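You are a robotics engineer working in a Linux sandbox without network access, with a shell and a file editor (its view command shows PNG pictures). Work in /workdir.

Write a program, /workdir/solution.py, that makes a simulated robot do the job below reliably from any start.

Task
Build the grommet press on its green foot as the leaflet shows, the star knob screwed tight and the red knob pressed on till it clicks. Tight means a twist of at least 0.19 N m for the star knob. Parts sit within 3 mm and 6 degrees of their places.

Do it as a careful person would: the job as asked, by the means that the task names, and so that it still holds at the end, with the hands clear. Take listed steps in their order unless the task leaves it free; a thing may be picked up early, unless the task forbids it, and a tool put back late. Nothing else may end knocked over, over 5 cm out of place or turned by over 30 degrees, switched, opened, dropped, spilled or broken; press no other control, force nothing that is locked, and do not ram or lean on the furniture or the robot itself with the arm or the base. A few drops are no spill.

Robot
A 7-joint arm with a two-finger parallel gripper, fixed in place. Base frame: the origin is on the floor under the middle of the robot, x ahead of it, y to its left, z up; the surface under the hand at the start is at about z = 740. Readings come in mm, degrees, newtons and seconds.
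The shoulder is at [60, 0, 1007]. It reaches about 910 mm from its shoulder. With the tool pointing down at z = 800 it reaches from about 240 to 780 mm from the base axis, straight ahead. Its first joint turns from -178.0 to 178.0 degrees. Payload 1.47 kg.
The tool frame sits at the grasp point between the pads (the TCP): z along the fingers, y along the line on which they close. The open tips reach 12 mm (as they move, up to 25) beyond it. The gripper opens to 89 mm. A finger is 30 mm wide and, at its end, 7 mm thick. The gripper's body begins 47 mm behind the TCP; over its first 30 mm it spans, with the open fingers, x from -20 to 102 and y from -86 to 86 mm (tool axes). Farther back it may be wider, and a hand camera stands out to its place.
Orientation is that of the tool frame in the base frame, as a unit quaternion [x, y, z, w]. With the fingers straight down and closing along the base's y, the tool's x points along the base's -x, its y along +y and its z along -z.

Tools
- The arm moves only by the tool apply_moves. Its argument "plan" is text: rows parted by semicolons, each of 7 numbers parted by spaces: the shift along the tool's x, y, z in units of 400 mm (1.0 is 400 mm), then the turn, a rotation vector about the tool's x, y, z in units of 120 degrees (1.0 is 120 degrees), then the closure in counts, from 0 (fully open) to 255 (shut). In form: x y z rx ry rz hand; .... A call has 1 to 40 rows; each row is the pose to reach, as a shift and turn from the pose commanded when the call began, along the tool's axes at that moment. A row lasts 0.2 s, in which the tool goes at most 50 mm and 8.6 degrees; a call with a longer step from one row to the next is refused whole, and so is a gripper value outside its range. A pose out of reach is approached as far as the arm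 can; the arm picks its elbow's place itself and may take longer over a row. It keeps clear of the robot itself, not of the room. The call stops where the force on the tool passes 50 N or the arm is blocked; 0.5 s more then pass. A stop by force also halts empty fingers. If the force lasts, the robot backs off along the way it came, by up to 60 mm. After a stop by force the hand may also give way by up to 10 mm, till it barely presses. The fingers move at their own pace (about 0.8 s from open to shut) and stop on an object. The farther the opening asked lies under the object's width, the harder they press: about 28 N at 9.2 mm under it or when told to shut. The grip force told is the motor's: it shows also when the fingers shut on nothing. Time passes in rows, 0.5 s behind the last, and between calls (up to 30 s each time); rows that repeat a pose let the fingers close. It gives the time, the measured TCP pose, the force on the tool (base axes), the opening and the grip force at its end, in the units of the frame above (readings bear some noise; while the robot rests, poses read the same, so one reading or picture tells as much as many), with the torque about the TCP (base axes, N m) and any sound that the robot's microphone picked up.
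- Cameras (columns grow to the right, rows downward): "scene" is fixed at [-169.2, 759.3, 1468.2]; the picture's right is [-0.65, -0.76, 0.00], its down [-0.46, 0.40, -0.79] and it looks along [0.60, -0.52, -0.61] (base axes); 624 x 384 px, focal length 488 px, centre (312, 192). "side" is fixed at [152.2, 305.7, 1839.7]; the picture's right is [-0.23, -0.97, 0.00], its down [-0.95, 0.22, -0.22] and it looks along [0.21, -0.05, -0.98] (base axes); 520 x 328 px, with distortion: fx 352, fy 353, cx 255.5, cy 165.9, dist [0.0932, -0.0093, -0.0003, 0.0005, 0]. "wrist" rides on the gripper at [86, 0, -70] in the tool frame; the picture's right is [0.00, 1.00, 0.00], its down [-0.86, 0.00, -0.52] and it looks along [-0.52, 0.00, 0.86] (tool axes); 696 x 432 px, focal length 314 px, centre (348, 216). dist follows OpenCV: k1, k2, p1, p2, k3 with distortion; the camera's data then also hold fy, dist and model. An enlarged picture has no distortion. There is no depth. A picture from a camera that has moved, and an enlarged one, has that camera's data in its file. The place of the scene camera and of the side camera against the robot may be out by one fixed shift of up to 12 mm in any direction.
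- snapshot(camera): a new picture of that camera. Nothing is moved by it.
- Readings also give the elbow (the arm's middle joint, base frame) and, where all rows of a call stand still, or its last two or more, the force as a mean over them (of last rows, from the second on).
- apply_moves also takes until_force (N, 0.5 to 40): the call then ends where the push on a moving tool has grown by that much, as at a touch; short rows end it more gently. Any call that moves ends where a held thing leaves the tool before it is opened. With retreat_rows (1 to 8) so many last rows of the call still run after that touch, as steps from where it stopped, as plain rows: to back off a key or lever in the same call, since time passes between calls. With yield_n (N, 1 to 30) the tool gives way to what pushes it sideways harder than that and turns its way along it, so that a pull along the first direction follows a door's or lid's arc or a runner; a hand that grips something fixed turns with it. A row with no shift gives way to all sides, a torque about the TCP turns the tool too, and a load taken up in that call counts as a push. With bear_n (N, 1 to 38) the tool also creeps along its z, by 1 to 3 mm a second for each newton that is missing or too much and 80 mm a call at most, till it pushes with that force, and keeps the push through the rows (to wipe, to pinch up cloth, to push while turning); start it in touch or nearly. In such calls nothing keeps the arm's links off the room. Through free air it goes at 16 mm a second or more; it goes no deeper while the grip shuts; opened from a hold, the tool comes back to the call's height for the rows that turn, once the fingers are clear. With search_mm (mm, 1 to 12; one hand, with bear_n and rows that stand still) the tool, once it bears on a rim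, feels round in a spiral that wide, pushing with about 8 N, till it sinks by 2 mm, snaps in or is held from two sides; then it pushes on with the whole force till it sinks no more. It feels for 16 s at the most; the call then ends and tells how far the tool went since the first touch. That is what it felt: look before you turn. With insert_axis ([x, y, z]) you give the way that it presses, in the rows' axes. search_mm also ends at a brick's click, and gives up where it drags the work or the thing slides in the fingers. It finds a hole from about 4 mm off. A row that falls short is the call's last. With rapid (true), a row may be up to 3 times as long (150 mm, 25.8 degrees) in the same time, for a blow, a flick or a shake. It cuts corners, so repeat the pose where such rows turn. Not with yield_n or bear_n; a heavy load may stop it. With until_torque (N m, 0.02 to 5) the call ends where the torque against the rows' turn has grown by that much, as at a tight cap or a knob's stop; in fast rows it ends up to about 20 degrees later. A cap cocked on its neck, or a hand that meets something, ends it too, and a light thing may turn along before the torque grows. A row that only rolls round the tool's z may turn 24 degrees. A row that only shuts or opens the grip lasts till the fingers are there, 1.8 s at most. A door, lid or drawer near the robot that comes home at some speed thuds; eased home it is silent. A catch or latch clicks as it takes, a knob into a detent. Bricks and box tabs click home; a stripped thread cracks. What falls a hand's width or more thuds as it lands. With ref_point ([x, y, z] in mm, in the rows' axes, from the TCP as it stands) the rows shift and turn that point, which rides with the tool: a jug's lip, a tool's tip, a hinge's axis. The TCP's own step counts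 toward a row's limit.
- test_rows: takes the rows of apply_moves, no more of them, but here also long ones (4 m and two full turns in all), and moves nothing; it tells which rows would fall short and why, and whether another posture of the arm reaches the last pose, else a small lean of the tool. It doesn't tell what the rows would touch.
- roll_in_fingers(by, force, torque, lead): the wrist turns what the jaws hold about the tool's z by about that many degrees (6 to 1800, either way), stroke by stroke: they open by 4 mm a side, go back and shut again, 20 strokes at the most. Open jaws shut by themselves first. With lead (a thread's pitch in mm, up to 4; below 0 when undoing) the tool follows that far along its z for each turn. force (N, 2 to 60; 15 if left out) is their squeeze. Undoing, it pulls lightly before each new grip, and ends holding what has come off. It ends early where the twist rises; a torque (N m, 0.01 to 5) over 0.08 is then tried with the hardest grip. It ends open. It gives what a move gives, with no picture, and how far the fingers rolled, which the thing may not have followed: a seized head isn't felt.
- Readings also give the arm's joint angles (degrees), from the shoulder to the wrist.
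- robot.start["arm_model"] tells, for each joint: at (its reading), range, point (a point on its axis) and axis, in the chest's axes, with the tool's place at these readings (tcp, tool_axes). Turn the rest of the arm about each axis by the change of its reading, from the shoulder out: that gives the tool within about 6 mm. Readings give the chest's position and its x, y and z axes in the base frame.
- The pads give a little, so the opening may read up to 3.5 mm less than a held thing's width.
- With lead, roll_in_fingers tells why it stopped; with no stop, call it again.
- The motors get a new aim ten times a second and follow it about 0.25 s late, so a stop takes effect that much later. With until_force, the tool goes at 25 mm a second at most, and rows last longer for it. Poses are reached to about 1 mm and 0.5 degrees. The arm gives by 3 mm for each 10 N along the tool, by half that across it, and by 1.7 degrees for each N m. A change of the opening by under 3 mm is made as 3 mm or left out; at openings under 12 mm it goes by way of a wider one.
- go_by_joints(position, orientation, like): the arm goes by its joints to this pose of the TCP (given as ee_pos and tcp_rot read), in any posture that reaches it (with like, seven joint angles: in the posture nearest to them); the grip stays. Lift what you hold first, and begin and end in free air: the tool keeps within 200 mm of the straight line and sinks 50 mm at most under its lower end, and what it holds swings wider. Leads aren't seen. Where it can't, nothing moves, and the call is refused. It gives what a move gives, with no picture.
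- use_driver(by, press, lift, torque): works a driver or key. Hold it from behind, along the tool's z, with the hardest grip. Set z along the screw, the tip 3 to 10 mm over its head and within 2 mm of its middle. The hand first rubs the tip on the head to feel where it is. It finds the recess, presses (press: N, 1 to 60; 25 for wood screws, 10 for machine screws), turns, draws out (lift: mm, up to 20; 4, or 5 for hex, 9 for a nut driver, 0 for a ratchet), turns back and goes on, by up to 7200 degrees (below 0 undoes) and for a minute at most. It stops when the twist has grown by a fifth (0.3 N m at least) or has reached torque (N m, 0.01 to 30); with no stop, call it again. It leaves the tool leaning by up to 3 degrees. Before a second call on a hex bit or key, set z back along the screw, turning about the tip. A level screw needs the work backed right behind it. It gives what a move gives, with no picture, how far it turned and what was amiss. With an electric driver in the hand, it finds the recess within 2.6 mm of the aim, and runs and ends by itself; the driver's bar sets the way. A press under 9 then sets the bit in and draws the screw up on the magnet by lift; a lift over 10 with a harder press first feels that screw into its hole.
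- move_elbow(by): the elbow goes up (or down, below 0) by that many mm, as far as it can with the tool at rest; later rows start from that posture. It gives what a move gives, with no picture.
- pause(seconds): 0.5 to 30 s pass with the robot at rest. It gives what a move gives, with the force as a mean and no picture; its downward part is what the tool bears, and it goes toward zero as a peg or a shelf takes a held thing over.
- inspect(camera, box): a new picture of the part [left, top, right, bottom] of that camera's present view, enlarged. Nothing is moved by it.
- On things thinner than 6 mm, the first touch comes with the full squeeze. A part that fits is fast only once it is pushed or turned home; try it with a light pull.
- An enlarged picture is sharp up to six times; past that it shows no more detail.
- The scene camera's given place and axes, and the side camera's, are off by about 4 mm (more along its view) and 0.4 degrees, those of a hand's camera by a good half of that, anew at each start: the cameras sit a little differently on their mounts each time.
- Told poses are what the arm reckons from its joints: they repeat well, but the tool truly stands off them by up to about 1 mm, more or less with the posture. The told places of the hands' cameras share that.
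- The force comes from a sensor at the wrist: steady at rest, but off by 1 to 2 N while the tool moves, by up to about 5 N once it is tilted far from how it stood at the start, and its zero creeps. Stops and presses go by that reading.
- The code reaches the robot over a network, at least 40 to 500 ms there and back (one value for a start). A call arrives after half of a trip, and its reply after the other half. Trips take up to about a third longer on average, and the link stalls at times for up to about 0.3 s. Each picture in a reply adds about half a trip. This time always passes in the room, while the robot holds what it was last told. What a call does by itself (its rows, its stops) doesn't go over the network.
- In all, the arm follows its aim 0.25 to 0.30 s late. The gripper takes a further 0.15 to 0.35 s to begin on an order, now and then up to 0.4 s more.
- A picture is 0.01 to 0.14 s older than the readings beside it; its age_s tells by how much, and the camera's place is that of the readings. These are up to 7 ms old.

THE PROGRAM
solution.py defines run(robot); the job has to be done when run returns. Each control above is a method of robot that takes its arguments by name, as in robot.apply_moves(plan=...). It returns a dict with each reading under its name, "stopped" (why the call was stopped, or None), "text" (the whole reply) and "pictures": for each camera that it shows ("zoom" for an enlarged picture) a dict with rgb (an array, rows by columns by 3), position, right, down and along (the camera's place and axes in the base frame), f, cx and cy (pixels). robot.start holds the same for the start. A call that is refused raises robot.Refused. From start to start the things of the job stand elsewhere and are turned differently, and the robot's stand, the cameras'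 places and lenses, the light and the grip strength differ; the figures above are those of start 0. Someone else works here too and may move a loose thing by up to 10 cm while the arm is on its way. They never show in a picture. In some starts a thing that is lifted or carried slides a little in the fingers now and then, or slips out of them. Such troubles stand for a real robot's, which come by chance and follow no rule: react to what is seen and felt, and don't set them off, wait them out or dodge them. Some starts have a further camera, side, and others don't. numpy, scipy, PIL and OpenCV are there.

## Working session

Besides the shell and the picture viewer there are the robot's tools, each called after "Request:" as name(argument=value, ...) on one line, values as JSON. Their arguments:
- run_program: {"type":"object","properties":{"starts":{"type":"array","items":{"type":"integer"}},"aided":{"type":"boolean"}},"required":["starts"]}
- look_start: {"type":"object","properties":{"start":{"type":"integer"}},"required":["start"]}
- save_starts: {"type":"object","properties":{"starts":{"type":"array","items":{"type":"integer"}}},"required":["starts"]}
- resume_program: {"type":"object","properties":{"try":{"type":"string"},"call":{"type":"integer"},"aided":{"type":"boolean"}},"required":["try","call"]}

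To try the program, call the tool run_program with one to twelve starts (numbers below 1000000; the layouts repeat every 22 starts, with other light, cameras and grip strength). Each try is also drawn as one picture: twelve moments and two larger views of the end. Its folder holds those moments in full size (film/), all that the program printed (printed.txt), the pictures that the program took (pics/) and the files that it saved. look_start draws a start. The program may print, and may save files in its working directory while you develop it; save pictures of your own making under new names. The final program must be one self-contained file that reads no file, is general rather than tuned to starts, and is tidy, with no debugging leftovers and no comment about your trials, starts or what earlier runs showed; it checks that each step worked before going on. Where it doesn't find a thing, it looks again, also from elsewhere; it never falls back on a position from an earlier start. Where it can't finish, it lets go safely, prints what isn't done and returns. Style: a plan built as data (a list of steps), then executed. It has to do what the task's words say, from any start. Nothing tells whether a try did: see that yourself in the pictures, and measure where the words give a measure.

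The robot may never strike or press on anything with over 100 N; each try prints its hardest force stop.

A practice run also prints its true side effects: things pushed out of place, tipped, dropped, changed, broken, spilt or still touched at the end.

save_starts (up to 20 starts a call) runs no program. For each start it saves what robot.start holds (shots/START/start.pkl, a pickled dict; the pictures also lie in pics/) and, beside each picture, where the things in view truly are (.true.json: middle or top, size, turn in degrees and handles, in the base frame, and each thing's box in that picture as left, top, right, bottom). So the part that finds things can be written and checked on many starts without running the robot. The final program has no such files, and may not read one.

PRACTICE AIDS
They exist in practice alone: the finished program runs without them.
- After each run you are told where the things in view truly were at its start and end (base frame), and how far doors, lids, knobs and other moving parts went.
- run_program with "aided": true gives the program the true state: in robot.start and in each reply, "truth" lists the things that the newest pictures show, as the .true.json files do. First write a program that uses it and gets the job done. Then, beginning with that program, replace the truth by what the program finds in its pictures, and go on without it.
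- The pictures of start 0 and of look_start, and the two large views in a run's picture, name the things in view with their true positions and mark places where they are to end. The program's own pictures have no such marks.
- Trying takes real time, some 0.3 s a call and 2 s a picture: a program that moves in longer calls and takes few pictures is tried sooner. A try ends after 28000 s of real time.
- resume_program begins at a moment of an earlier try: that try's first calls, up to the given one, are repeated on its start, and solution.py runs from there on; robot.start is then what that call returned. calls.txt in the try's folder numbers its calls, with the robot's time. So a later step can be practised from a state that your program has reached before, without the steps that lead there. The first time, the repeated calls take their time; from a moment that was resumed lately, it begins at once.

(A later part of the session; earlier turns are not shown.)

```bash
cd /workdir; ls dev dev/src; wc -l dev/src/*.py; cat dev/build.sh; cat dev/src/10_geometry.py dev/src/20_parts.py
```

```text
dev:
base.py
build.sh
collect.py
exp1.py
exp2.py
main1.py
note.py
ringfit.py
show.py
src
t1.py
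t10.py
t2.py
t3.py
t4.py
t5.py
t6.py
t7.py
t8.py
t9.py
tools.py

dev/src:
10_geometry.py
20_parts.py
30_vision.py
35_survey.py
40_arm.py
50_bench.py
55_planner.py
60_build.py
  234 dev/src/10_geometry.py
   87 dev/src/20_parts.py
  175 dev/src/30_vision.py
  114 dev/src/35_survey.py
  136 dev/src/40_arm.py
  177 dev/src/50_bench.py
  145 dev/src/55_planner.py
  152 dev/src/60_build.py
 1220 total
#!/bin/sh
cd /workdir/dev; cat src/[1-8]*.py note.py ${1:-main1.py} > ../solution.py; cd /tmp && python3 -c "
import sys; sys.path.insert(0,'/workdir'); import solution" && rm -rf /workdir/__pycache__
"""Builds the grommet press: finds the parts with the cameras and fits them in the leaflet's order.

Lengths are in mm, angles in degrees, forces in N. Poses are 4 x 4 matrices in the base frame.
"""
from collections import namedtuple
from itertools import product

import cv2
import numpy as np
from scipy.spatial.transform import Rotation

TABLE = 740.0
BASE = np.eye(3)
UP = BASE[2]


# ---------------------------------------------------------------- poses

def frame(at=(0, 0, 0), turn=(0, 0, 0)):
    """The pose with this origin and this rotation vector."""
    pose = np.eye(4)
    pose[:3, :3] = Rotation.from_rotvec(np.asarray(turn, float), degrees=True).as_matrix()
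    pose[:3, 3] = at
    return pose


def standing(x, y, yaw=0.0, height=0.0):
    """The pose of an upright thing whose underside is at this height over the table."""
    return frame((x, y, TABLE + height), (0, 0, yaw))


def shifted(pose, by):
    return frame(by) @ pose


def raised(pose, by):
    return shifted(pose, (0, 0, by))


def inverse(pose):
    return np.linalg.inv(pose)


def apply(pose, points):
    return np.asarray(points, float) @ pose[:3, :3].T + pose[:3, 3]


def turn_of(pose):
    return Rotation.from_matrix(pose[:3, :3]).as_rotvec(degrees=True)


def yaw_of(pose):
    return np.degrees(np.arctan2(pose[1, 0], pose[0, 0]))


def tilt_of(pose):
    return np.degrees(np.arccos(np.clip(pose[2, 2], -1, 1)))


def wrap(angle, period=360.0):
    return (angle + period / 2) % period - period / 2


def unit(vectors):
    return vectors / (np.linalg.norm(vectors, axis=-1, keepdims=True) + 1e-12)


def grid(*axes):
    return np.stack(np.meshgrid(*axes, indexing="ij"), -1).reshape(-1, len(axes))


def span(reach, step):
    """Even steps from -reach to reach, with zero among them."""
    count = int(np.ceil(reach / step))
    return np.arange(-count, count + 1) * step


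# ---------------------------------------------------------------- shapes

class Body:
    """An upright solid: a round, box or star section whose size follows (size, height) pairs.

    A box is longer along x by twice `longer`; `bore` is a hole of the same section;
    `lean` moves the section along y for each mm of height.
    """

    LOBE = 2.3

    def __init__(self, section, outer, bore=(), at=(0, 0), longer=0.0, lean=0.0, smooth=()):
        self.section, self.at, self.longer, self.lean = section, np.array(at, float), longer, lean
        self.outer = np.array(outer, float)
        self.bore = np.array(bore, float).reshape(-1, 2)
        self.smooth = smooth

    def size_at(self, x, y):
        if self.section == "box":
            return np.maximum(np.abs(x) - self.longer, np.abs(y))
        if self.section == "star":
            return np.hypot(x, y) - self.LOBE * np.cos(6 * np.arctan2(y, x))
        return np.hypot(x, y)

    def depth(self, points, hollow=True):
        """About how far the points lie inside the solid; below zero outside."""
        z = points[..., 2]
        size = self.size_at(points[..., 0] - self.at[0], points[..., 1] - self.at[1] - self.lean * z)
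        depth = np.minimum(np.interp(z, self.outer[:, 1], self.outer[:, 0]) - size,
                           np.minimum(z - self.outer[0, 1], self.outer[-1, 1] - z))
        if hollow and len(self.bore):
            bore = np.interp(z, self.bore[:, 1], self.bore[:, 0], left=-99)
            depth = np.minimum(depth, size - bore)
        return depth

    def outline(self, size, z, count):
        """Points round the section, with their directions."""
        if self.section == "box":
            corners = self.corners(size, z)
            sides = np.roll(corners, -1, 0) - corners
            along = (np.arange(count // 4) + 1) / (count // 4 + 1)
            points = corners[:, None] + along[:, None] * sides[:, None]
            return points.reshape(-1, 3), np.repeat(unit(sides), count // 4, 0)
        angle = (np.arange(count) + 0.5) * 2 * np.pi / count
        radius = size + (self.LOBE * np.cos(6 * angle) if self.section == "star" else 0)
        points = np.stack([radius * np.cos(angle), radius * np.sin(angle), 0 * angle], 1)
        return points + [*self.at, z], unit(np.roll(points, -1, 0) - np.roll(points, 1, 0))

    def corners(self, size, z):
        a, b = size + self.longer, size
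        return np.array([[a, b, z], [-a, b, z], [-a, -b, z], [a, -b, z]]) + [*self.at, 0] + [0, self.lean * z, 0]

    def skin(self, step):
        """Points all over the solid's outside, about `step` apart."""
        heights = np.linspace(self.outer[0, 1], self.outer[-1, 1], int(np.ptp(self.outer[:, 1]) / step) + 2)
        rings = [(np.interp(z, self.outer[:, 1], self.outer[:, 0]), z) for z in heights]
        rings += [(size, heights[-1]) for size in np.arange(self.outer[-1, 0] - step, 0, -step)]
        found = [self.outline(size, z, 4 * int(2 * (size + self.longer) / step + 2))[0] for size, z in rings]
        return np.vstack(found + [self.corners(*ring) for ring in rings if self.section == "box"])

    def flanks(self, size, z, eye):
        """Where the upright lines that a camera at `eye` sees cross this height."""
        if self.section == "box":
            return self.corners(size, z)
        way = eye[:2] - self.at
        half = np.arccos(min(1.0, size / (np.linalg.norm(way) + 1e-6)))
        angle = np.arctan2(way[1], way[0]) + np.array([half, -half])
        return np.stack([size * np.cos(angle), size * np.sin(angle), 0 * angle], 1) + [*self.at, z]

    def edges(self, eye):
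        """Points on the solid's edges and on its outline as seen from `eye`, with their directions."""
        found = []
        for index, (size, z) in enumerate(np.vstack([self.outer, self.bore])):
            if index not in self.smooth:
                count = 96 if self.section == "star" else 4 * int(np.clip(round(0.7 * size + 3), 6, 18))
                found.append(self.outline(size, z, count))
        for low, high in zip(self.outer, self.outer[1:]):
            count = int(min(high[1] - low[1], 64) / 4)
            if count and self.section != "star":
                start, end = self.flanks(*low, eye), self.flanks(*high, eye)
                along = (np.arange(count) + 0.5) / count
                points = start[:, None] + along[:, None] * (end - start)[:, None]
                found.append((points.reshape(-1, 3), np.repeat(unit(end - start), count, 0)))
        return found


class Coil(Body):
    """A wire wound round z, whose height follows (turns, height) pairs; from outside it counts as a cylinder."""

    def __init__(self, radius, wire, course):
        self.radius, self.wire, self.course = radius, wire, np.array(course, float).T
        super().__init__("round", [(radius + wire, 0), (radius + wire, self.course[1, -1] + wire)])

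    def depth(self, points, hollow=True):
        if not hollow:
            return super().depth(points, hollow)
        x, y, z = np.moveaxis(points, -1, 0)
        share = np.arctan2(y, x) / (2 * np.pi)
        turn = share + np.round(np.interp(z, *self.course[::-1]) - share)
        return self.wire - np.hypot(np.hypot(x, y) - self.radius, z - np.interp(turn, *self.course, left=-9, right=-9))

    def edges(self, eye):
        turn = np.linspace(0, self.course[0, -1], 170)
        angle = 2 * np.pi * turn
        line = np.stack([self.radius * np.cos(angle), self.radius * np.sin(angle), np.interp(turn, *self.course)], 1)
        ways = unit(np.gradient(line, axis=0))
        side = self.wire * unit(np.cross(ways, eye - line))
        return [(line + side, ways), (line - side, ways)]


class Shape:
    """A thing made of bodies, with its origin in its underside.

    It looks the same after a turn by `period` about its z; 0 stands for a round thing.
    """

    def __init__(self, name, tint, period, *bodies):
        self.name, self.tint, self.period, self.bodies = name, tint, period, bodies
        self.height = max(body.outer[-1, 1] for body in bodies)
        self.hull = [np.vstack([body.corners(size, z) if body.section == "box" else body.outline(size, z, 24)[0]
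                                for size, z in body.outer]) for body in bodies]
        points = np.vstack(self.hull)
        self.middle = (points.min(0) + points.max(0)) / 2
        self.corners = points
        self.radius = np.linalg.norm(points - self.middle, axis=1).max()
        self.skin = np.vstack([body.skin(max(4.0, self.radius / 35)) for body in bodies])

    def twins(self, pose):
        """The poses that look the same as this one; a tilted round thing's first twin has its y level."""
        level = np.degrees(np.arctan2(pose[2, 1], pose[2, 0])) if not self.period and 5 < tilt_of(pose) < 175 else 0
        return [pose @ frame(turn=(0, 0, level + turn)) for turn in range(0, 360, self.period or 15)]

    def twin_like(self, pose, other):
        """The twin of the pose that is turned most like the other pose."""
        between = inverse(pose) @ other
        turn = np.degrees(np.arctan2(between[1, 0] - between[0, 1], between[0, 0] + between[1, 1]))
        return pose @ frame(turn=(0, 0, turn - (wrap(turn, self.period) if self.period else 0)))

    def resting(self, turn):
        """The pose that lays the thing, turned so, on the plane z = 0 with its middle over the origin."""
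        pose = frame(turn=turn)
        return shifted(pose, -np.append(apply(pose, self.middle)[:2], apply(pose, self.corners)[:, 2].min()))

    def depth(self, points, hollow=True):
        return np.max([body.depth(points, hollow) for body in self.bodies], axis=0)

    def edges(self, eye):
        """The edge points that the thing doesn't itself hide from `eye`, with their directions."""
        found = [edge for body in self.bodies for edge in body.edges(eye)]
        points, ways = np.vstack([edge[0] for edge in found]), np.vstack([edge[1] for edge in found])
        seen = ~self.hides(points, eye, min(2 * self.radius, 150), 0.05)
        return points[seen], ways[seen]

    def hides(self, points, eye, within, by):
        """Which points' sight lines to `eye` cut the thing deeper than `by`, within this distance of them."""
        steps = np.concatenate([[0.3, 0.7], np.arange(1.2, 12, 1.0), np.arange(12, within, 2.5)])
        return self.depth(points[:, None] + steps[:, None] * unit(eye - points)[:, None]).max(1) > by


# ---------------------------------------------------------------- the things of the job

# The foot's origin lies under its column; its x points to the die's boss.
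THROAT = 80.0
COLUMN = (Body("box", [(10, 16), (10, 111), (8, 113)]), Body("round", [(5, 113), (5, 127), (4, 130)]))
BOSS = Body("round", [(18, 16), (18, 32)], [(5.1, 16), (5.1, 31), (6.2, 32)], at=(THROAT, 0), smooth=(2,))
FOOT = Shape("foot", "green", 360,
             Body("box", [(44.5, 0.6), (44.5, 14)], longer=50, at=(40, 0)), *COLUMN, BOSS,
             *(Body("round", [(6.5, 14), (6.5, 21)], at=(40 + x, y), smooth=(0,)) for x in (-80, 80) for y in (-30, 30)))
HOLDER = Shape("holder", "wood", 180,
               Body("box", [(28, 0), (28, 36)], longer=32))
LEAFLET = Shape("leaflet", "paper", 360,
                Body("box", [(1, 0), (1, 265)], longer=209, lean=0.53))

DIE = Shape("die", "brass", 0,
            Body("round", [(4.75, 0), (4.75, 14)]), Body("round", [(11, 14), (11, 25), (10.1, 26)]),
            Body("round", [(3, 26), (2, 29)]))
RISER = Shape("riser", "black", 90,
              Body("box", [(16, 0), (16, 64)], [(11.75, 0), (10.25, 1.5), (10.25, 62.5), (11.75, 64)]))
HEAD = Shape("head", "green", 360,
             Body("box", [(18, 0), (18, 34)], [(11.75, 0), (10.25, 1.5), (10.25, 32.5), (11.75, 34)]),
             Body("box", [(11, 0), (11, 34)], longer=13, at=(41, 0)),
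             Body("round", [(18, 0), (18, 34)], [(7.25, 0), (7.25, 32.4), (8.8, 34)], at=(THROAT, 0)),
             Body("round", [(16, 34), (16, 39)], [(11.2, 34), (11.2, 37.4), (12.8, 39)], at=(THROAT, 0)))
STAR = Shape("star knob", "black", 60,
             Body("round", [(11, 0), (11, 10)]), Body("star", [(19, 10), (19, 22.1), (17, 24)]))
SPRING = Shape("spring", "steel", 0,
               Coil(9.3, 1, [(0, 1), (1, 3), (6, 27), (7, 29)]))
RAM = Shape("ram", "steel", 0,
            Body("round", [(7, 0), (7, 82)]), Body("round", [(12, 82), (12, 87.5)]),
            Body("round", [(5, 87.5), (5, 100.5), (3.5, 102)]))
PALM = Shape("red knob", "red", 0,
             Body("round", [(12, 0), (12, 16)]),
             Body("round", [(22, 16), (22, 26), (16, 29.8), (8, 32.2), (1, 33)], smooth=(2, 3, 4)))

# Where the die and the ram stand in their holder.
POCKETS = {DIE: frame((30, 0, 22)), RAM: frame((-30, 0, 5))}

# Where the pads may meet a part, the line they close along, and how wide it is there; the first is for fitting.
Grip = namedtuple("Grip", "at axis width")
ACROSS = (0, 1, 0)
GRIPS = {DIE: [Grip((0, 0, 21), ACROSS, 22)],
         RISER: [Grip((0, 0, 56), ACROSS, 32)],
         HEAD: [Grip((41, 0, 17), ACROSS, 22)],
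         STAR: [Grip((0, 0, 17), ACROSS, 36.5)],
         SPRING: [Grip((0, 0, 20), ACROSS, 20.6)],
         RAM: [Grip((0, 0, 85), ACROSS, 24)],
         PALM: [Grip((0, 0, 21), ACROSS, 44)]}


class Hand:
    """The gripper at an opening, as boxes in the tool frame."""

    WIDEST, PAD = 88.8, 15.5

    def __init__(self, opening):
        gap, tip = opening / 2, self.tip(opening)
        finger = [(-self.PAD, self.PAD, gap, gap + 7, tip - 47, tip),
                  (-9, 9, gap, gap + 15, tip - 47, tip - 9),
                  (-15, 15, gap, gap + 18, tip - 62, tip - 38),
                  (-12, 12, gap, gap + 28, tip - 66, tip - 46),
                  (-12, 12, gap, min(gap + 40, 86), tip - 72, tip - 53),
                  (-8, 8, 45, min(gap + 52, 87), -95, tip - 61)]
        trunk = [(-25, 25, -53, 53, -75, -45), (-38, 38, -53, 53, -150, -75), (-50, -25, -22, 22, -120, -68),
                 (68, 104, -14, 14, -90, -47), (30, 90, -7, 7, -125, -78), (-50, 50, -50, 50, -300, -150)]
        other = [(x0, x1, -y1, -y0, z0, z1) for x0, x1, y0, y1, z0, z1 in finger]
        boxes = np.array(finger + other + trunk, float).reshape(-1, 3, 2)
        self.centres, self.halves = boxes.mean(2), np.ptp(boxes, axis=2) / 2
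        self.hull = [grid(*box) for box in boxes[[0, 1, 2, 6, 7, 8]]]
        self.middle = np.zeros(3)
        self.corners = np.vstack([grid(*box) for box in boxes])

    @staticmethod
    def tip(opening):
        """How far the fingertips reach beyond the TCP."""
        return float(np.interp(opening, (0, 19, 37, 54, 72, 89), (24.5, 25.5, 24.6, 22.4, 18.3, 12.4)))

    def clearance(self, pose, points, enough=30.0):
        """The distance from the gripper at this pose to the nearest of the points, up to `enough`."""
        local = apply(inverse(pose), points).astype(np.float32)
        local = local[((local > self.corners.min(0) - enough) & (local < self.corners.max(0) + enough)).all(1)]
        if not len(local):
            return enough
        gaps = np.maximum(np.abs(local[:, None] - self.centres.astype(np.float32)) - self.halves.astype(np.float32), 0)
        return min(enough, float(np.sqrt((gaps * gaps).sum(2).min())))
```

```bash
cd /workdir; cat dev/src/30_vision.py dev/src/35_survey.py
```

```text
# ---------------------------------------------------------------- pictures and edge fitting

class View:
    """A picture with its camera.

    `free` marks the pixels that are of use, and `others` lists things that may hide the one that is looked at.
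    """

    def __init__(self, picture, mount=None):
        self.rgb = np.ascontiguousarray(picture["rgb"])
        self.f = picture["f"]
        self.centre = np.array([picture["cx"], picture["cy"]]) - 0.5
        axes = np.column_stack([picture["right"], picture["down"], picture["along"]])
        self.told = frame(picture["position"], Rotation.from_matrix(axes).as_rotvec(degrees=True))
        self.pose = self.told if mount is None else self.told @ mount
        self.free = np.ones(self.rgb.shape[:2], np.uint8)
        self.tone = np.sqrt(self.rgb.astype(np.float32) + 8)
        self.slopes, self.others = {}, []

    @property
    def eye(self):
        return self.pose[:3, 3]

    def local(self, points):
        return (points - self.eye) @ self.pose[:3, :3]

    def project(self, points):
        local = self.local(points)
        return self.centre + self.f * local[..., :2] / np.maximum(local[..., 2:], 1.0)

    def scale(self, point):
        """Pixels to the mm at this point."""
        return self.f / max(self.local(point)[2], 1.0)

    def silhouette(self, shape, pose):
        mask = np.zeros_like(self.free)
        for points in shape.hull:
            pixels = np.clip(self.project(apply(pose, points)), -20000, 20000)
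            cv2.fillConvexPoly(mask, cv2.convexHull(np.round(pixels).astype(np.int32)), 1)
        return mask

    def cover(self, shape, pose, margin=1.5):
        """Leaves out the pixels of a thing that stands in the way."""
        width = 2 * int(min(25, margin * self.scale(apply(pose, shape.middle)))) + 3
        self.free[cv2.dilate(self.silhouette(shape, pose), np.ones((width, width), np.uint8)) > 0] = 0

    def shows(self, pixels):
        return sample(self.free, pixels, cv2.INTER_NEAREST) > 0

    def slope(self, blur):
        """The products of the colour's slopes at this blur, and the level of their grain."""
        blur = 0.8 * 1.5 ** max(0, round(np.log(blur / 0.8) / np.log(1.5)))
        if blur not in self.slopes:
            tone = cv2.GaussianBlur(self.tone, (0, 0), blur)
            dx, dy = (cv2.Sobel(tone, cv2.CV_32F, *order, scale=blur / 8) for order in ((1, 0), (0, 1)))
            products = np.dstack([(dx * dx).sum(2), (dx * dy).sum(2), (dy * dy).sum(2)])
            self.slopes[blur] = products, np.sqrt(np.median(products[::4, ::4, 0]))
        return self.slopes[blur]

    def edge_strength(self, pixels, normals, blur):
        """How steeply the colour changes along the normals rather than across them, in units of a faint edge."""
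        products, grain = self.slope(blur)
        xx, xy, yy = np.moveaxis(sample(products, pixels), -1, 0)
        across = normals[..., 0] ** 2 * xx + 2 * normals[..., 0] * normals[..., 1] * xy + normals[..., 1] ** 2 * yy
        along = xx + yy - across
        return np.maximum(np.sqrt(np.maximum(across, 0)) - np.sqrt(np.maximum(along, 0)), 0) / (0.05 + 2 * grain)

    def edges(self, shape, pose):
        """The shape's edge points in view: in its own frame, as pixels, and their normals in the picture."""
        points, ways = shape.edges(apply(inverse(pose), self.eye))
        for other, other_pose in self.others:
            seen = ~other.hides(apply(inverse(other_pose) @ pose, points), apply(inverse(other_pose), self.eye), 120, 0.5)
            points, ways = points[seen], ways[seen]
        pixels = self.project(apply(pose, points))
        along = unit(self.project(apply(pose, points + 0.1 * ways)) - pixels)
        seen = self.shows(pixels)
        return points[seen], pixels[seen], (along[:, ::-1] * [1, -1])[seen]


def sample(image, pixels, method=cv2.INTER_LINEAR):
    """The image's values at the pixels; zero outside it."""
    flat = pixels.reshape(-1, 2).astype(np.float32)
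    padded = np.vstack([flat, np.zeros((1024 - len(flat) % 1024, 2), np.float32)]).reshape(-1, 1024, 2)
    values = cv2.remap(image, padded, None, method)
    return values.reshape(-1, *image.shape[2:])[:len(flat)].reshape(pixels.shape[:-1] + image.shape[2:])


def nudged(shape, pose, shift=(0, 0, 0), turn=(0, 0, 0)):
    """The pose after a shift and a turn about the shape's middle, both in base axes."""
    middle = apply(pose, shape.middle)
    return frame(middle + shift, turn) @ frame(-middle) @ pose


def edge_scores(shape, pose, views, shifts, width):
    """How well the shape's edges, taken as `width` mm wide, match the views after each shift: 0 to 1."""
    total, count = np.zeros(len(shifts)), 0
    for view in views:
        points, _, normals = view.edges(shape, pose)
        stride = 1 + len(points) * len(shifts) // 100000
        if len(points):
            pixels = view.project(apply(pose, points[::stride]) + shifts[:, None])
            strength = view.edge_strength(pixels, normals[::stride], width * view.scale(apply(pose, shape.middle)))
            total += len(points) * (strength / (strength + 1)).mean(1)
            count += len(points)
    return total / max(count, 30)


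def edge_score(shape, pose, views, width=0.15):
    return edge_scores(shape, pose, views, np.zeros((1, 3)), width)[0]


def search(shape, pose, views, reach, step, axes=BASE):
    """The best pose on a grid; `reach` gives how far to look in each shift and turn along the axes."""
    shifts = grid(*(span(far, step) for far in reach[:3])) @ axes.T
    turns = grid(*(span(far, np.degrees(1.5 * step / shape.radius)) for far in reach[3:])) @ axes.T
    poses = [nudged(shape, pose, turn=turn) for turn in turns]
    scores = np.array([edge_scores(shape, pose, views, shifts, 0.55 * step) for pose in poses])
    turn, shift = np.unravel_index(scores.argmax(), scores.shape)
    return shifted(poses[turn], shifts[shift])


def edge_offsets(view, pixels, normals, reach):
    """How far along its normal each point's edge lies, in pixels, and how sure that is."""
    step = max(0.5, reach / 6)
    offsets = np.arange(-12, 13) * step
    strength = view.edge_strength(pixels[:, None] + offsets[:, None] * normals[:, None], normals[:, None], step)
    before, here, after = strength[:, :-2], strength[:, 1:-1], strength[:, 2:]
    merit = (here > before) * (here >= after) * here ** 2 / (here ** 2 + 1) * np.exp(-(offsets[1:-1] / reach) ** 2)
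    best = np.arange(len(pixels)), merit.argmax(1)
    fine = 0.5 * (after[best] - before[best]) / np.maximum(2 * here[best] - before[best] - after[best], 1e-6)
    return offsets[1:-1][best[1]] + step * np.clip(fine, -0.5, 0.5), merit[best]


def edge_equations(shape, pose, view, reach, axes):
    """Linear equations that tie changes of the pose and of the camera's mount to the edges found, in mm."""
    points, pixels, normals = view.edges(shape, pose)
    scale = view.scale(apply(pose, shape.middle))
    offsets, weights = edge_offsets(view, pixels, normals, max(reach * scale, 1.2))
    local = view.local(apply(pose, points))
    pull = np.column_stack([normals, -(normals * local[:, :2]).sum(1) / local[:, 2]]) * view.f / local[:, 2:] / scale
    push, lever = pull @ view.pose[:3, :3].T @ axes, (points - shape.middle) @ pose[:3, :3].T @ axes
    rows = np.hstack([push, np.radians(np.cross(lever, push)), -pull, -np.radians(np.cross(local, pull))])
    return rows, offsets / scale, weights


def refine(shape, pose, views, spread, reaches=(1.2, 0.8, 0.5, 0.35, 0.25), axes=BASE, mount_spread=None):
    """Fits the shape's edges to the views; `spread` tells how far each shift and turn may be out.

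    With `mount_spread` the mount of the views' camera is fitted too, and the views are set by it.
    """
    spread = np.concatenate([spread, np.zeros(6) if mount_spread is None else mount_spread])
    change, start, cameras = np.zeros(12), pose, [view.pose for view in views]
    for reach in reaches:
        found = [edge_equations(shape, pose, view, reach, axes) for view in views]
        rows, offsets, weights = (np.concatenate(column) for column in zip(*found))
        scaled, step = rows * spread, np.zeros(12)
        for _ in range(4):
            trust = weights / (1 + ((offsets - scaled @ step) / (0.6 * reach)) ** 2) / (2.5 * reach) ** 2
            step = np.linalg.solve(scaled.T @ (trust[:, None] * scaled) + np.eye(12), scaled.T @ (trust * offsets) - change)
        change += step
        pose = nudged(shape, start, *(change * spread)[:6].reshape(2, 3) @ axes.T)
        if mount_spread is not None:
            for view, camera in zip(views, cameras):
                view.pose = camera @ frame(*(change * spread)[6:].reshape(2, 3))
    return pose


def fitted(shape, pose, views, reach, step, axes=BASE, spread=None):
    """The pose searched for within `reach`, then refined; `spread` is as in refine."""
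    if spread is None:
        spread = np.minimum(reach, step * np.array([1, 1, 1, 2, 2, 2]))
    pose = search(shape, pose, views, reach, step, axes)
    return refine(shape, pose, views, spread, step * np.array([1.5, 1, 0.6, 0.45, 0.35]), axes)


# ---------------------------------------------------------------- finding things on the table

def ramp(values, zero, one):
    return np.clip((values - zero) / (one - zero), 0, 1)


def table_colour(view, around):
    """The log colour of the table top near a point."""
    pixels = view.project(grid(around[0] + span(200, 10), around[1] + span(200, 10), [TABLE]))
    pixels = pixels[view.shows(pixels)]
    colours = sample(view.rgb, pixels) if len(pixels) > 100 else view.rgb[view.free > 0]
    return np.median(np.log(colours.astype(np.float32) + 6), axis=0)


def tints(view, around):
    """For each material, how much each pixel looks like it (0 to 1), judged against the table's grey."""
    logs = np.log(cv2.GaussianBlur(view.rgb.astype(np.float32), (0, 0), 0.7) + 6) - table_colour(view, around)
    light = logs[..., 1]
    red, blue = logs[..., 0] - light, logs[..., 2] - light
    grey = ramp(np.hypot(red, blue), 0.24, 0.14)
    ground = cv2.medianBlur(view.rgb[..., 1], 2 * int(22 * view.scale(np.append(around[:2], TABLE))) + 3)
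    speckle = np.abs(light - cv2.GaussianBlur(light, (0, 0), 2.0)) * ramp(ground, 20, 45)
    return {"green": ramp(blue, -0.08, -0.17) * ramp(red, 0.01, -0.04) * ramp(red, -0.42, -0.3) * ramp(light, 0.3, 0.1),
            "red": ramp(red, 0.55, 0.8),
            "wood": ramp(red, 0.12, 0.2) * ramp(red, 0.7, 0.55) * ramp(blue, -0.2, -0.3),
            "brass": ramp(blue, -0.65, -0.9) * ramp(red, 1.0, 0.8),
            "black": ramp(light, -0.5, -0.85) * grey,
            "paper": ramp(light, 0.05, 0.25) * grey,
            "steel": ramp(cv2.GaussianBlur(speckle, (0, 0), 1.0), 0.02, 0.09) * grey}


class Chart:
    """What several views show over a square of the table, on a grid."""

    CELL = 3.0

    def __init__(self, views, centre, reach):
        self.views = views
        self.tints = [tints(view, centre) for view in views]
        self.xs, self.ys = (middle + span(reach, self.CELL) for middle in centre[:2])
        self.cells = grid(self.xs, self.ys, [TABLE]).reshape(len(self.xs), len(self.ys), 3)

    def layer(self, tint, height):
        """How much each cell at this height has the tint, as a mean over the views that show it."""
        total, count = 0.0, 0.0
        for view, maps in zip(self.views, self.tints):
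            pixels = view.project(self.cells + height * UP)
            shown = view.shows(pixels)
            total, count = total + shown * sample(maps[tint], pixels), count + shown
        return (total / np.maximum(count, 1)).astype(np.float32)

    def guesses(self, shape, rest, period, count, allowed=None):
        """The likeliest poses of a shape that rests on the table as `rest` does, turned by any yaw."""
        top = apply(rest, shape.skin)[:, 2].max()
        heights = [min(top, 20) * 0.7, top * 0.85] if top < 100 else [12.0]
        layers = [self.layer(shape.tint, height) for height in heights]
        side = span(shape.radius + np.linalg.norm(apply(rest, shape.middle)[:2]) + 15, self.CELL)
        best, best_yaw = np.full(self.cells.shape[:2], -9, np.float32), np.zeros(self.cells.shape[:2])
        for yaw in np.arange(0, period, 10.0) if period else [0.0]:
            score = 0.0
            for height, layer in zip(heights, layers):
                points = apply(inverse(frame(turn=(0, 0, yaw)) @ rest), grid(side, side, [height]))
                inside = (shape.depth(points, hollow=False) > 0).astype(np.uint8).reshape(len(side), -1)
                ring = cv2.dilate(inside, np.ones((9, 9), np.uint8)) - cv2.dilate(inside, np.ones((3, 3), np.uint8))
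                kernel = inside / max(inside.sum(), 1) - ring / max(ring.sum(), 1)
                score = score + cv2.filter2D(layer, -1, kernel.astype(np.float32)) / len(heights)
            best_yaw[score > best] = yaw
            best = np.maximum(best, score)
        if allowed is not None:
            best[~allowed(self.cells)] = -9
        found = []
        while len(found) < count and best.max() > 0.12:
            i, j = np.unravel_index(best.argmax(), best.shape)
            found.append((float(best[i, j]), standing(self.xs[i], self.ys[j], best_yaw[i, j]) @ rest))
            best[np.linalg.norm(self.cells - self.cells[i, j], axis=2) < max(18, 0.4 * shape.radius)] = -9
        return found

    def likeness(self, shape, pose):
        """The share of the shape's picture that has its tint."""
        total = count = 0.0
        for view, maps in zip(self.views, self.tints):
            inside = (view.silhouette(shape, pose) & view.free) > 0
            total, count = total + maps[shape.tint][inside].sum(), count + inside.sum()
        return total / max(count, 20)

    def fitted(self, shape, pose):
        """The pose slid and turned on its ground until the edges fit."""
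        turn = 180 if shape is SPRING else min(shape.period, 30) / 2 if shape.period > 90 else shape.period / 2
        pose = search(shape, pose, self.views, (6, 6, 0, 0, 0, turn), 1.5)
        return refine(shape, pose, self.views, (2, 2, 0, 0, 0, 3 if turn else 0), (2.5, 2, 1.5))

    def cover(self, shape, pose):
        for view in self.views:
            view.cover(shape, pose, 2.0)

    def leaflet(self, site):
        """The leaflet's pose behind the foot, by the step from paper to ground along its lower edges."""
        slope = LEAFLET.bodies[0].lean
        rim = [((x, 8 * slope, 8), (x, -8, 0)) for x in np.linspace(-200, 200, 21)]
        rim += [((203 * side, z * slope, z), (218 * side, z * slope, z)) for side in (-1, 1) for z in range(10, 190, 15)]
        shifts, best = grid(np.arange(50, 300, 6.0), span(300, 8), [0.0]), (-1, None)
        for turn in span(24, 2):
            pose = site @ frame(turn=(0, 0, turn - 90))
            points = apply(pose, rim) + (shifts @ site[:3, :3].T)[:, None, None]
            score = 0.0
            for view, maps in zip(self.views, self.tints):
                pixels = view.project(points)
                paper = sample(maps["paper"], pixels)
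                score = score + ((paper[..., 0] - paper[..., 1]) * view.shows(pixels).all(2)).sum(1)
            if score.max() > best[0]:
                best = score.max(), shifted(pose, site[:3, :3] @ shifts[score.argmax()])
        return refine(LEAFLET, best[1], self.views, (4, 4, 0, 0, 0, 1), (5, 3, 2))
```

```bash
cd /workdir; cat dev/src/40_arm.py dev/src/50_bench.py
```

```text
# ---------------------------------------------------------------- the arm

class Trouble(Exception):
    """A step didn't work out."""


def tool_pose(at, yaw, lean=(0, 0, 0)):
    """The tool pointing down with its camera on the side `yaw`, then leant by a level rotation vector."""
    return frame(at, lean) @ frame(turn=(0, 0, yaw)) @ frame(turn=(180, 0, 0))


def yaw_and_lean(pose):
    axis = np.cross(-UP, pose[:3, 2])
    lean = unit(axis) * np.degrees(np.arctan2(np.linalg.norm(axis), -pose[2, 2]))
    return yaw_of(frame(turn=-lean) @ pose), lean


def blend(start, end, share):
    change = inverse(start) @ end
    return start @ frame(share * change[:3, 3], share * turn_of(change))


class Arm:
    """Moves the tool by poses in the base frame, and knows what it can reach."""

    ROLL_LIMIT = 172.0

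    def __init__(self, robot):
        self.robot, self.reading, self.closure = robot, robot.start, 0
        model = robot.start["arm_model"]
        points, along = np.array(model["point"]), np.array(model["axis"][6])
        self.shoulder = points[1] + robot.start["chest position"]
        self.stretch = np.linalg.norm(points[3] - points[1]) + np.linalg.norm(points[5] - points[3])
        self.hand_length = (model["tcp"] - points[5]) @ along
        self.wrist_offset = np.linalg.norm(np.cross(model["tcp"] - points[5], along))

    @property
    def pose(self):
        return frame(self.reading["ee_pos"], Rotation.from_quat(self.reading["tcp_rot"]).as_rotvec(degrees=True))

    @property
    def opening(self):
        return self.reading["opening"]

    def bearing(self, point):
        return np.degrees(np.arctan2(*(point - self.shoulder)[1::-1]))

    def roll(self, pose):
        """The tool's yaw against the arm's bearing, which the last joint has to give."""
        return wrap(yaw_and_lean(pose)[0] - self.bearing(pose[:3, 3] - self.hand_length * pose[:3, 2]))

    def slack(self, pose):
        """How far the arm is from being stretched, or from being folded, at this pose."""
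        way = pose[:3, 3] - self.hand_length * pose[:3, 2] - self.shoulder
        along = way @ pose[:3, 2]
        across = np.sqrt(max(way @ way - along ** 2, 0)) - self.wrist_offset
        return min(self.stretch - np.hypot(along, across), np.hypot(*way[:2]) - 190)

    def within_reach(self, pose, slack=15.0):
        """The pose, drawn level towards the shoulder as far as it needs to be."""
        while self.slack(pose) < slack and np.hypot(*(pose[:3, 3] - self.shoulder)[:2]) > 400:
            pose = shifted(pose, 4 * unit((self.shoulder - pose[:3, 3]) * [1, 1, 0]))
        return pose

    def sweep(self, start, end):
        """Poses from start to end that turn the way round which the last joint allows."""
        first = self.roll(start)
        if np.allclose(start, self.pose):
            joint = -self.reading["joint angles"][6]
            first = joint + wrap(first - joint)
        leans = yaw_and_lean(start)[1], yaw_and_lean(end)[1]
        turn = self.roll(end) - first
        far = np.linalg.norm(end[:3, 3] - start[:3, 3])
        count = int(max(far / 20, abs(turn) / 7, np.linalg.norm(leans[1] - leans[0]) / 5)) + 1
        poses = []
        for share in np.arange(1, count) / count:
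            at, lean = start[:3, 3] + share * (end[:3, 3] - start[:3, 3]), leans[0] + share * (leans[1] - leans[0])
            flange = at - self.hand_length * tool_pose(at, 0, lean)[:3, 2]
            poses.append(self.within_reach(tool_pose(at, first + share * turn + self.bearing(flange), lean), 8))
        return poses + [end]

    def plan(self, poses):
        """The rows that take the tool through these poses."""
        changes = [inverse(self.pose) @ pose for pose in poses]
        return "; ".join(" ".join(f"{value:.6f}" for value in (*change[:3, 3] / 400, *turn_of(change) / 120))
                         + f" {self.closure}" for change in changes)

    def call(self, control, **arguments):
        """Uses a control of the robot; gives the reason why it stopped, if it did."""
        self.reading = getattr(self.robot, control)(**arguments)
        if "left the tool" in (self.reading["stopped"] or ""):
            raise Trouble("the part slipped out of the fingers")
        return self.reading["stopped"]

    def steps(self, poses, step, turn):
        """The way through the poses, cut into rows of at most `step` mm and `turn` degrees."""
        rows, last = [], self.pose
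        for pose in poses:
            change = inverse(last) @ pose
            count = int(max(np.linalg.norm(change[:3, 3]) / step, np.linalg.norm(turn_of(change)) / turn)) + 1
            rows += [blend(last, pose, (index + 1) / count) for index in range(count)]
            last = pose
        return rows

    def move(self, *poses, step=40.0):
        """Goes through the poses in free air."""
        rows = self.steps(poses, step, 8.0)
        while rows:
            turns = [np.linalg.norm(turn_of(inverse(self.pose) @ row)) for row in rows[:38]]
            count = next((index for index, turn in enumerate(turns) if turn > 165), len(turns))
            now, rows = rows[:count], rows[count:]
            stopped = self.call("apply_moves", plan=self.plan(now + now[-1:]))
            if stopped:
                raise Trouble(f"the arm stopped on its way: {stopped}")
            if rows:
                rows = self.steps(rows, step + 5, 8.4)
        miss = inverse(poses[-1]) @ self.pose
        if np.linalg.norm(miss[:3, 3]) > 15 or np.linalg.norm(turn_of(miss)) > 4:
            raise Trouble("the arm didn't reach its pose")

    def lower(self, pose, *heights):
        """Comes down over a pose in stages, each of which corrects what the last fell short by."""
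        for height in heights:
            self.move(raised(pose, height), step=15.0)

    def feel(self, pose, force, step=5.0, **manner):
        """Goes slowly towards the pose; tells whether it met something first."""
        return bool(self.call("apply_moves", plan=self.plan(self.steps([pose], step, 2.0)[:40]), until_force=force, **manner))

    def grip(self, opening):
        """Drives the fingers to an opening; 0 shuts them on what lies between them."""
        self.closure = int(round(255 * (1 - np.clip(opening / Hand.WIDEST, 0, 1))))
        self.call("apply_moves", plan=self.plan([self.pose] * 3))
        return self.opening


# ---------------------------------------------------------------- looking with the hand's camera

class Eye:
    """The camera on the hand."""

    def __init__(self, arm):
        self.arm, self.mount = arm, np.eye(4)
        self.whole = View(arm.robot.start["pictures"]["wrist"])
        self.seat = inverse(arm.pose) @ self.whole.told

    def look(self, point=None, radius=None):
        """A picture of all it sees, or enlarged to this radius round a point; the fingers are left out."""
        if point is None:
            picture = self.arm.robot.snapshot(camera="wrist")["pictures"]["wrist"]
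        else:
            self.whole.pose = self.arm.pose @ self.seat @ self.mount
            size = np.array(self.whole.free.shape[::-1])
            half = np.clip(radius * self.whole.scale(point) / size[1], 1 / 12, 1 / 2) * size
            middle = np.clip(self.whole.project(point), half, size - half)
            box = [int(round(value)) for value in (*(middle - half), *(middle + half))]
            picture = self.arm.robot.inspect(camera="wrist", box=box)["pictures"]["zoom"]
        view = View(picture, self.mount)
        view.cover(Hand(self.arm.opening), self.arm.pose)
        return view

    def station(self, at, facing):
        """A tool pose in reach that puts the camera about there, facing about that way."""
        roll = np.clip(wrap(facing + 180 - self.arm.bearing(at)), -155, 155)
        pose = tool_pose(at, roll + self.arm.bearing(at))
        return self.arm.within_reach(shifted(pose, at - apply(pose, self.seat[:3, 3])), 25)


class Bench:
    """Knows where the things stand."""

    # Camera places over the foot: along it, behind it, and the way to face (0 is towards its back).
    STATIONS = ((90, -40, 90), (150, -200, -35), (-150, -200, 35), (-90, -40, -90))
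    OVERHEAD = TABLE + 410

    def __init__(self, arm, eye):
        self.arm, self.eye = arm, eye
        self.poses, self.built = {}, [FOOT]

    def go_high(self, pose):
        self.arm.move(*self.arm.sweep(self.arm.pose, pose))

    def find_foot(self):
        """Finds the foot from afar, then goes over it and tells it from its picture in the leaflet."""
        start, ahead = self.arm.robot.start, np.append(520 * unit(self.arm.pose[:2, 3]), TABLE)
        views = [View(start["pictures"]["wrist"]), View(start["pictures"]["scene"])]
        views[0].cover(Hand(self.arm.opening), self.arm.pose)
        guesses = [guess for some in (views, views[:1], views[1:])
                   for guess in Chart(some, ahead, 560).guesses(FOOT, FOOT.resting((0, 0, 0)), 180, 2)]
        for _, guess in sorted(guesses, key=lambda guess: -guess[0]):
            middle = apply(guess, FOOT.middle)
            self.go_high(self.eye.station(np.append(middle[:2] * 0.75, self.OVERHEAD), self.arm.bearing(middle)))
            view = self.eye.look()
            for _, near in Chart([view], middle, 200).guesses(FOOT, FOOT.resting((0, 0, 0)), 180, 2):
                close = self.eye.look(apply(near, FOOT.middle), 110)
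                ways = [nudged(FOOT, near, turn=(0, 0, turn)) for turn in (0, 180)]
                ways = [refine(FOOT, search(FOOT, pose, [close], (8, 8, 0, 0, 0, 7), 1.5), [close], (2, 2, 3, 0, 0, 2),
                               (3, 2, 1.2, 0.8)) for pose in ways]
                scores = [edge_score(FOOT, pose, [close], 0.4) for pose in ways]
                note("foot", scores)
                if max(scores) > 0.55:
                    best = ways[np.argmax(scores)]
                    self.poses[FOOT] = standing(*best[:2, 3], yaw_of(best))
                    return
        raise Trouble("the foot wasn't found")

    def calibrate(self):
        """Views the foot from four sides, and fits its place together with the camera's mount."""
        foot, views, seen = self.poses[FOOT], [], []
        middle = apply(foot, FOOT.middle)
        side = np.sign(self.arm.roll(self.arm.pose))
        for roll, height in ((135, 235), (45, 200), (-45, 235), (-135, 200)):
            self.go_high(tool_pose((*middle[:2], TABLE + height), side * roll + self.arm.bearing(middle)))
            views.append(self.eye.look(middle + 15 * UP, 70))
            pose = search(FOOT, foot, views[-1:], (9, 9, 0, 0, 0, 0), 1.0)
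            seen.append(refine(FOOT, pose, views[-1:], (3, 3, 4, 0, 0, 2), (2.5, 2, 1.5, 1, 0.6, 0.4)))
        foot = standing(*np.mean(seen, axis=0)[:2, 3], yaw_of(np.mean(seen, axis=0)))
        shift = np.mean([(foot - pose)[:3, 3] @ view.pose[:3, :3] for view, pose in zip(views, seen)], axis=0)
        for view in views:
            view.pose = view.pose @ frame(shift)
        self.poses[FOOT] = refine(FOOT, foot, views, (1, 1, 0, 0, 0, 1), mount_spread=(1, 1, 1, 0.15, 0.15, 0.15))
        self.eye.mount = inverse(views[0].told) @ views[0].pose
        note("calibrate", self.poses[FOOT][:3, 3], yaw_of(self.poses[FOOT]), self.eye.mount[:3, 3], turn_of(self.eye.mount),
             [edge_score(FOOT, self.poses[FOOT], [view], 0.25) for view in views], [(foot - pose)[:3, 3] for pose in seen])
        if edge_score(FOOT, self.poses[FOOT], views, 0.25) < 0.35:
            raise Trouble("the foot's edges didn't fit")

    @property
    def site(self):
        """The frame under the foot's middle whose x points to the foot's back, away from the robot."""
        foot = self.poses[FOOT]
        middle = apply(foot, FOOT.middle)
        return standing(*middle[:2], yaw_of(foot) + 90 * np.sign(foot[:3, 1] @ (middle - self.arm.shoulder)))

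    def overviews(self):
        stations = [self.eye.station(apply(self.site, (behind, along, self.OVERHEAD - TABLE)), yaw_of(self.site) + facing)
                    for along, behind, facing in self.STATIONS]
        views = []
        for pose in sorted(stations, key=lambda pose: -self.arm.roll(pose) * np.sign(self.arm.roll(self.arm.pose))):
            self.go_high(pose)
            views.append(self.eye.look())
        return views

    def viewpoints(self, point):
        """Two tool poses from which the camera sees a point from different sides."""
        hand, points, options = Hand(self.arm.opening), self.points(), []
        for roll, height in product(span(150, 30), (300, 380)):
            facing = self.arm.bearing(point) + roll + 180
            pose = self.eye.station(apply(standing(*point[:2], facing), (-0.5 * height, 0, height)), facing)
            sight = unit(apply(pose, self.eye.seat[:3, 3]) - point)
            along = (points - point) @ sight
            aside = np.linalg.norm(points - point - along[:, None] * sight, axis=1)[along > 25].min(initial=40)
            if hand.clearance(pose, points) > 25 and apply(inverse(self.site), pose[:3, 3])[0] < 170:
                options.append((aside - height / 20 - abs(roll - self.arm.roll(self.arm.pose)) / 40, roll, pose))
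        options.sort(key=lambda option: -option[0])
        others = [option for option in options if 80 < abs(wrap(option[1] - options[0][1])) < 160]
        return [option[2] for option in options[:1] + others[:1]]

    def on_table(self, points):
        """Which of the points lie where a loose thing can be."""
        near, leaflet = apply(inverse(self.site), points), apply(inverse(self.poses[LEAFLET]), points)
        return (np.abs(near[..., 0]) < 290) & (np.abs(near[..., 1]) < 620) & ~((np.abs(leaflet[..., 0]) < 210) & (leaflet[..., 1] > 0))

    def spot(self, chart, shape):
        """The best pose for a loose thing in the chart, or None."""
        guesses = chart.guesses(shape, shape.resting((0, 0, 0)), min(shape.period, 180), 4, self.on_table)
        if shape.period == 360:
            guesses += [(score, nudged(shape, pose, turn=(0, 0, 180))) for score, pose in guesses]
        found = [(score, chart.fitted(shape, pose)) for score, pose in guesses]
        found = [(score + edge_score(shape, pose, chart.views, 0.8), pose) for score, pose in found]
        note("spot", shape.name, [score for score, _ in found])
        return max(found, key=lambda find: find[0], default=(0, None))[1]

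    def survey(self):
        """Looks over the whole table, and finds the leaflet and all that is still loose."""
        chart = Chart(self.overviews(), self.site[:3, 3], 620)
        if LEAFLET not in self.poses:
            self.poses[LEAFLET] = chart.leaflet(self.site)
        for shape in self.built:
            chart.cover(shape, self.poses[shape])
        for shape in (HOLDER, PALM, HEAD, RISER, STAR, SPRING):
            if shape in self.built:
                continue
            if shape is SPRING:
                chart.cover(LEAFLET, self.poses[LEAFLET])
            pose = self.spot(chart, shape)
            if pose is None:
                raise Trouble(f"the {shape.name} wasn't found")
            if shape is HOLDER:
                pose = max(shape.twins(pose), key=lambda pose: chart.likeness(DIE, pose @ POCKETS[DIE])
                           + edge_score(RAM, pose @ POCKETS[RAM], chart.views, 0.8))
                for part, pocket in POCKETS.items():
                    if part not in self.built:
                        self.poses[part] = pose @ pocket
                        chart.cover(part, self.poses[part])
            self.poses[shape] = pose
            chart.cover(shape, pose)

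    def points(self, *but):
        """Points on everything that stands on the table, but these things."""
        return np.vstack([apply(pose, shape.skin) for shape, pose in self.poses.items() if shape not in but])

    def look_at(self, shape, point, radius):
        """A close picture round a point, set up for fitting this thing."""
        view = self.eye.look(point, radius)
        view.others = [(other, pose) for other, pose in self.poses.items() if other is not shape
                       and np.linalg.norm(apply(pose, other.skin) - point, axis=1).min() < 60]
        return view

    def look_closely(self, shape, pose, margin):
        return self.look_at(shape, apply(pose, shape.middle), shape.radius + margin)
```

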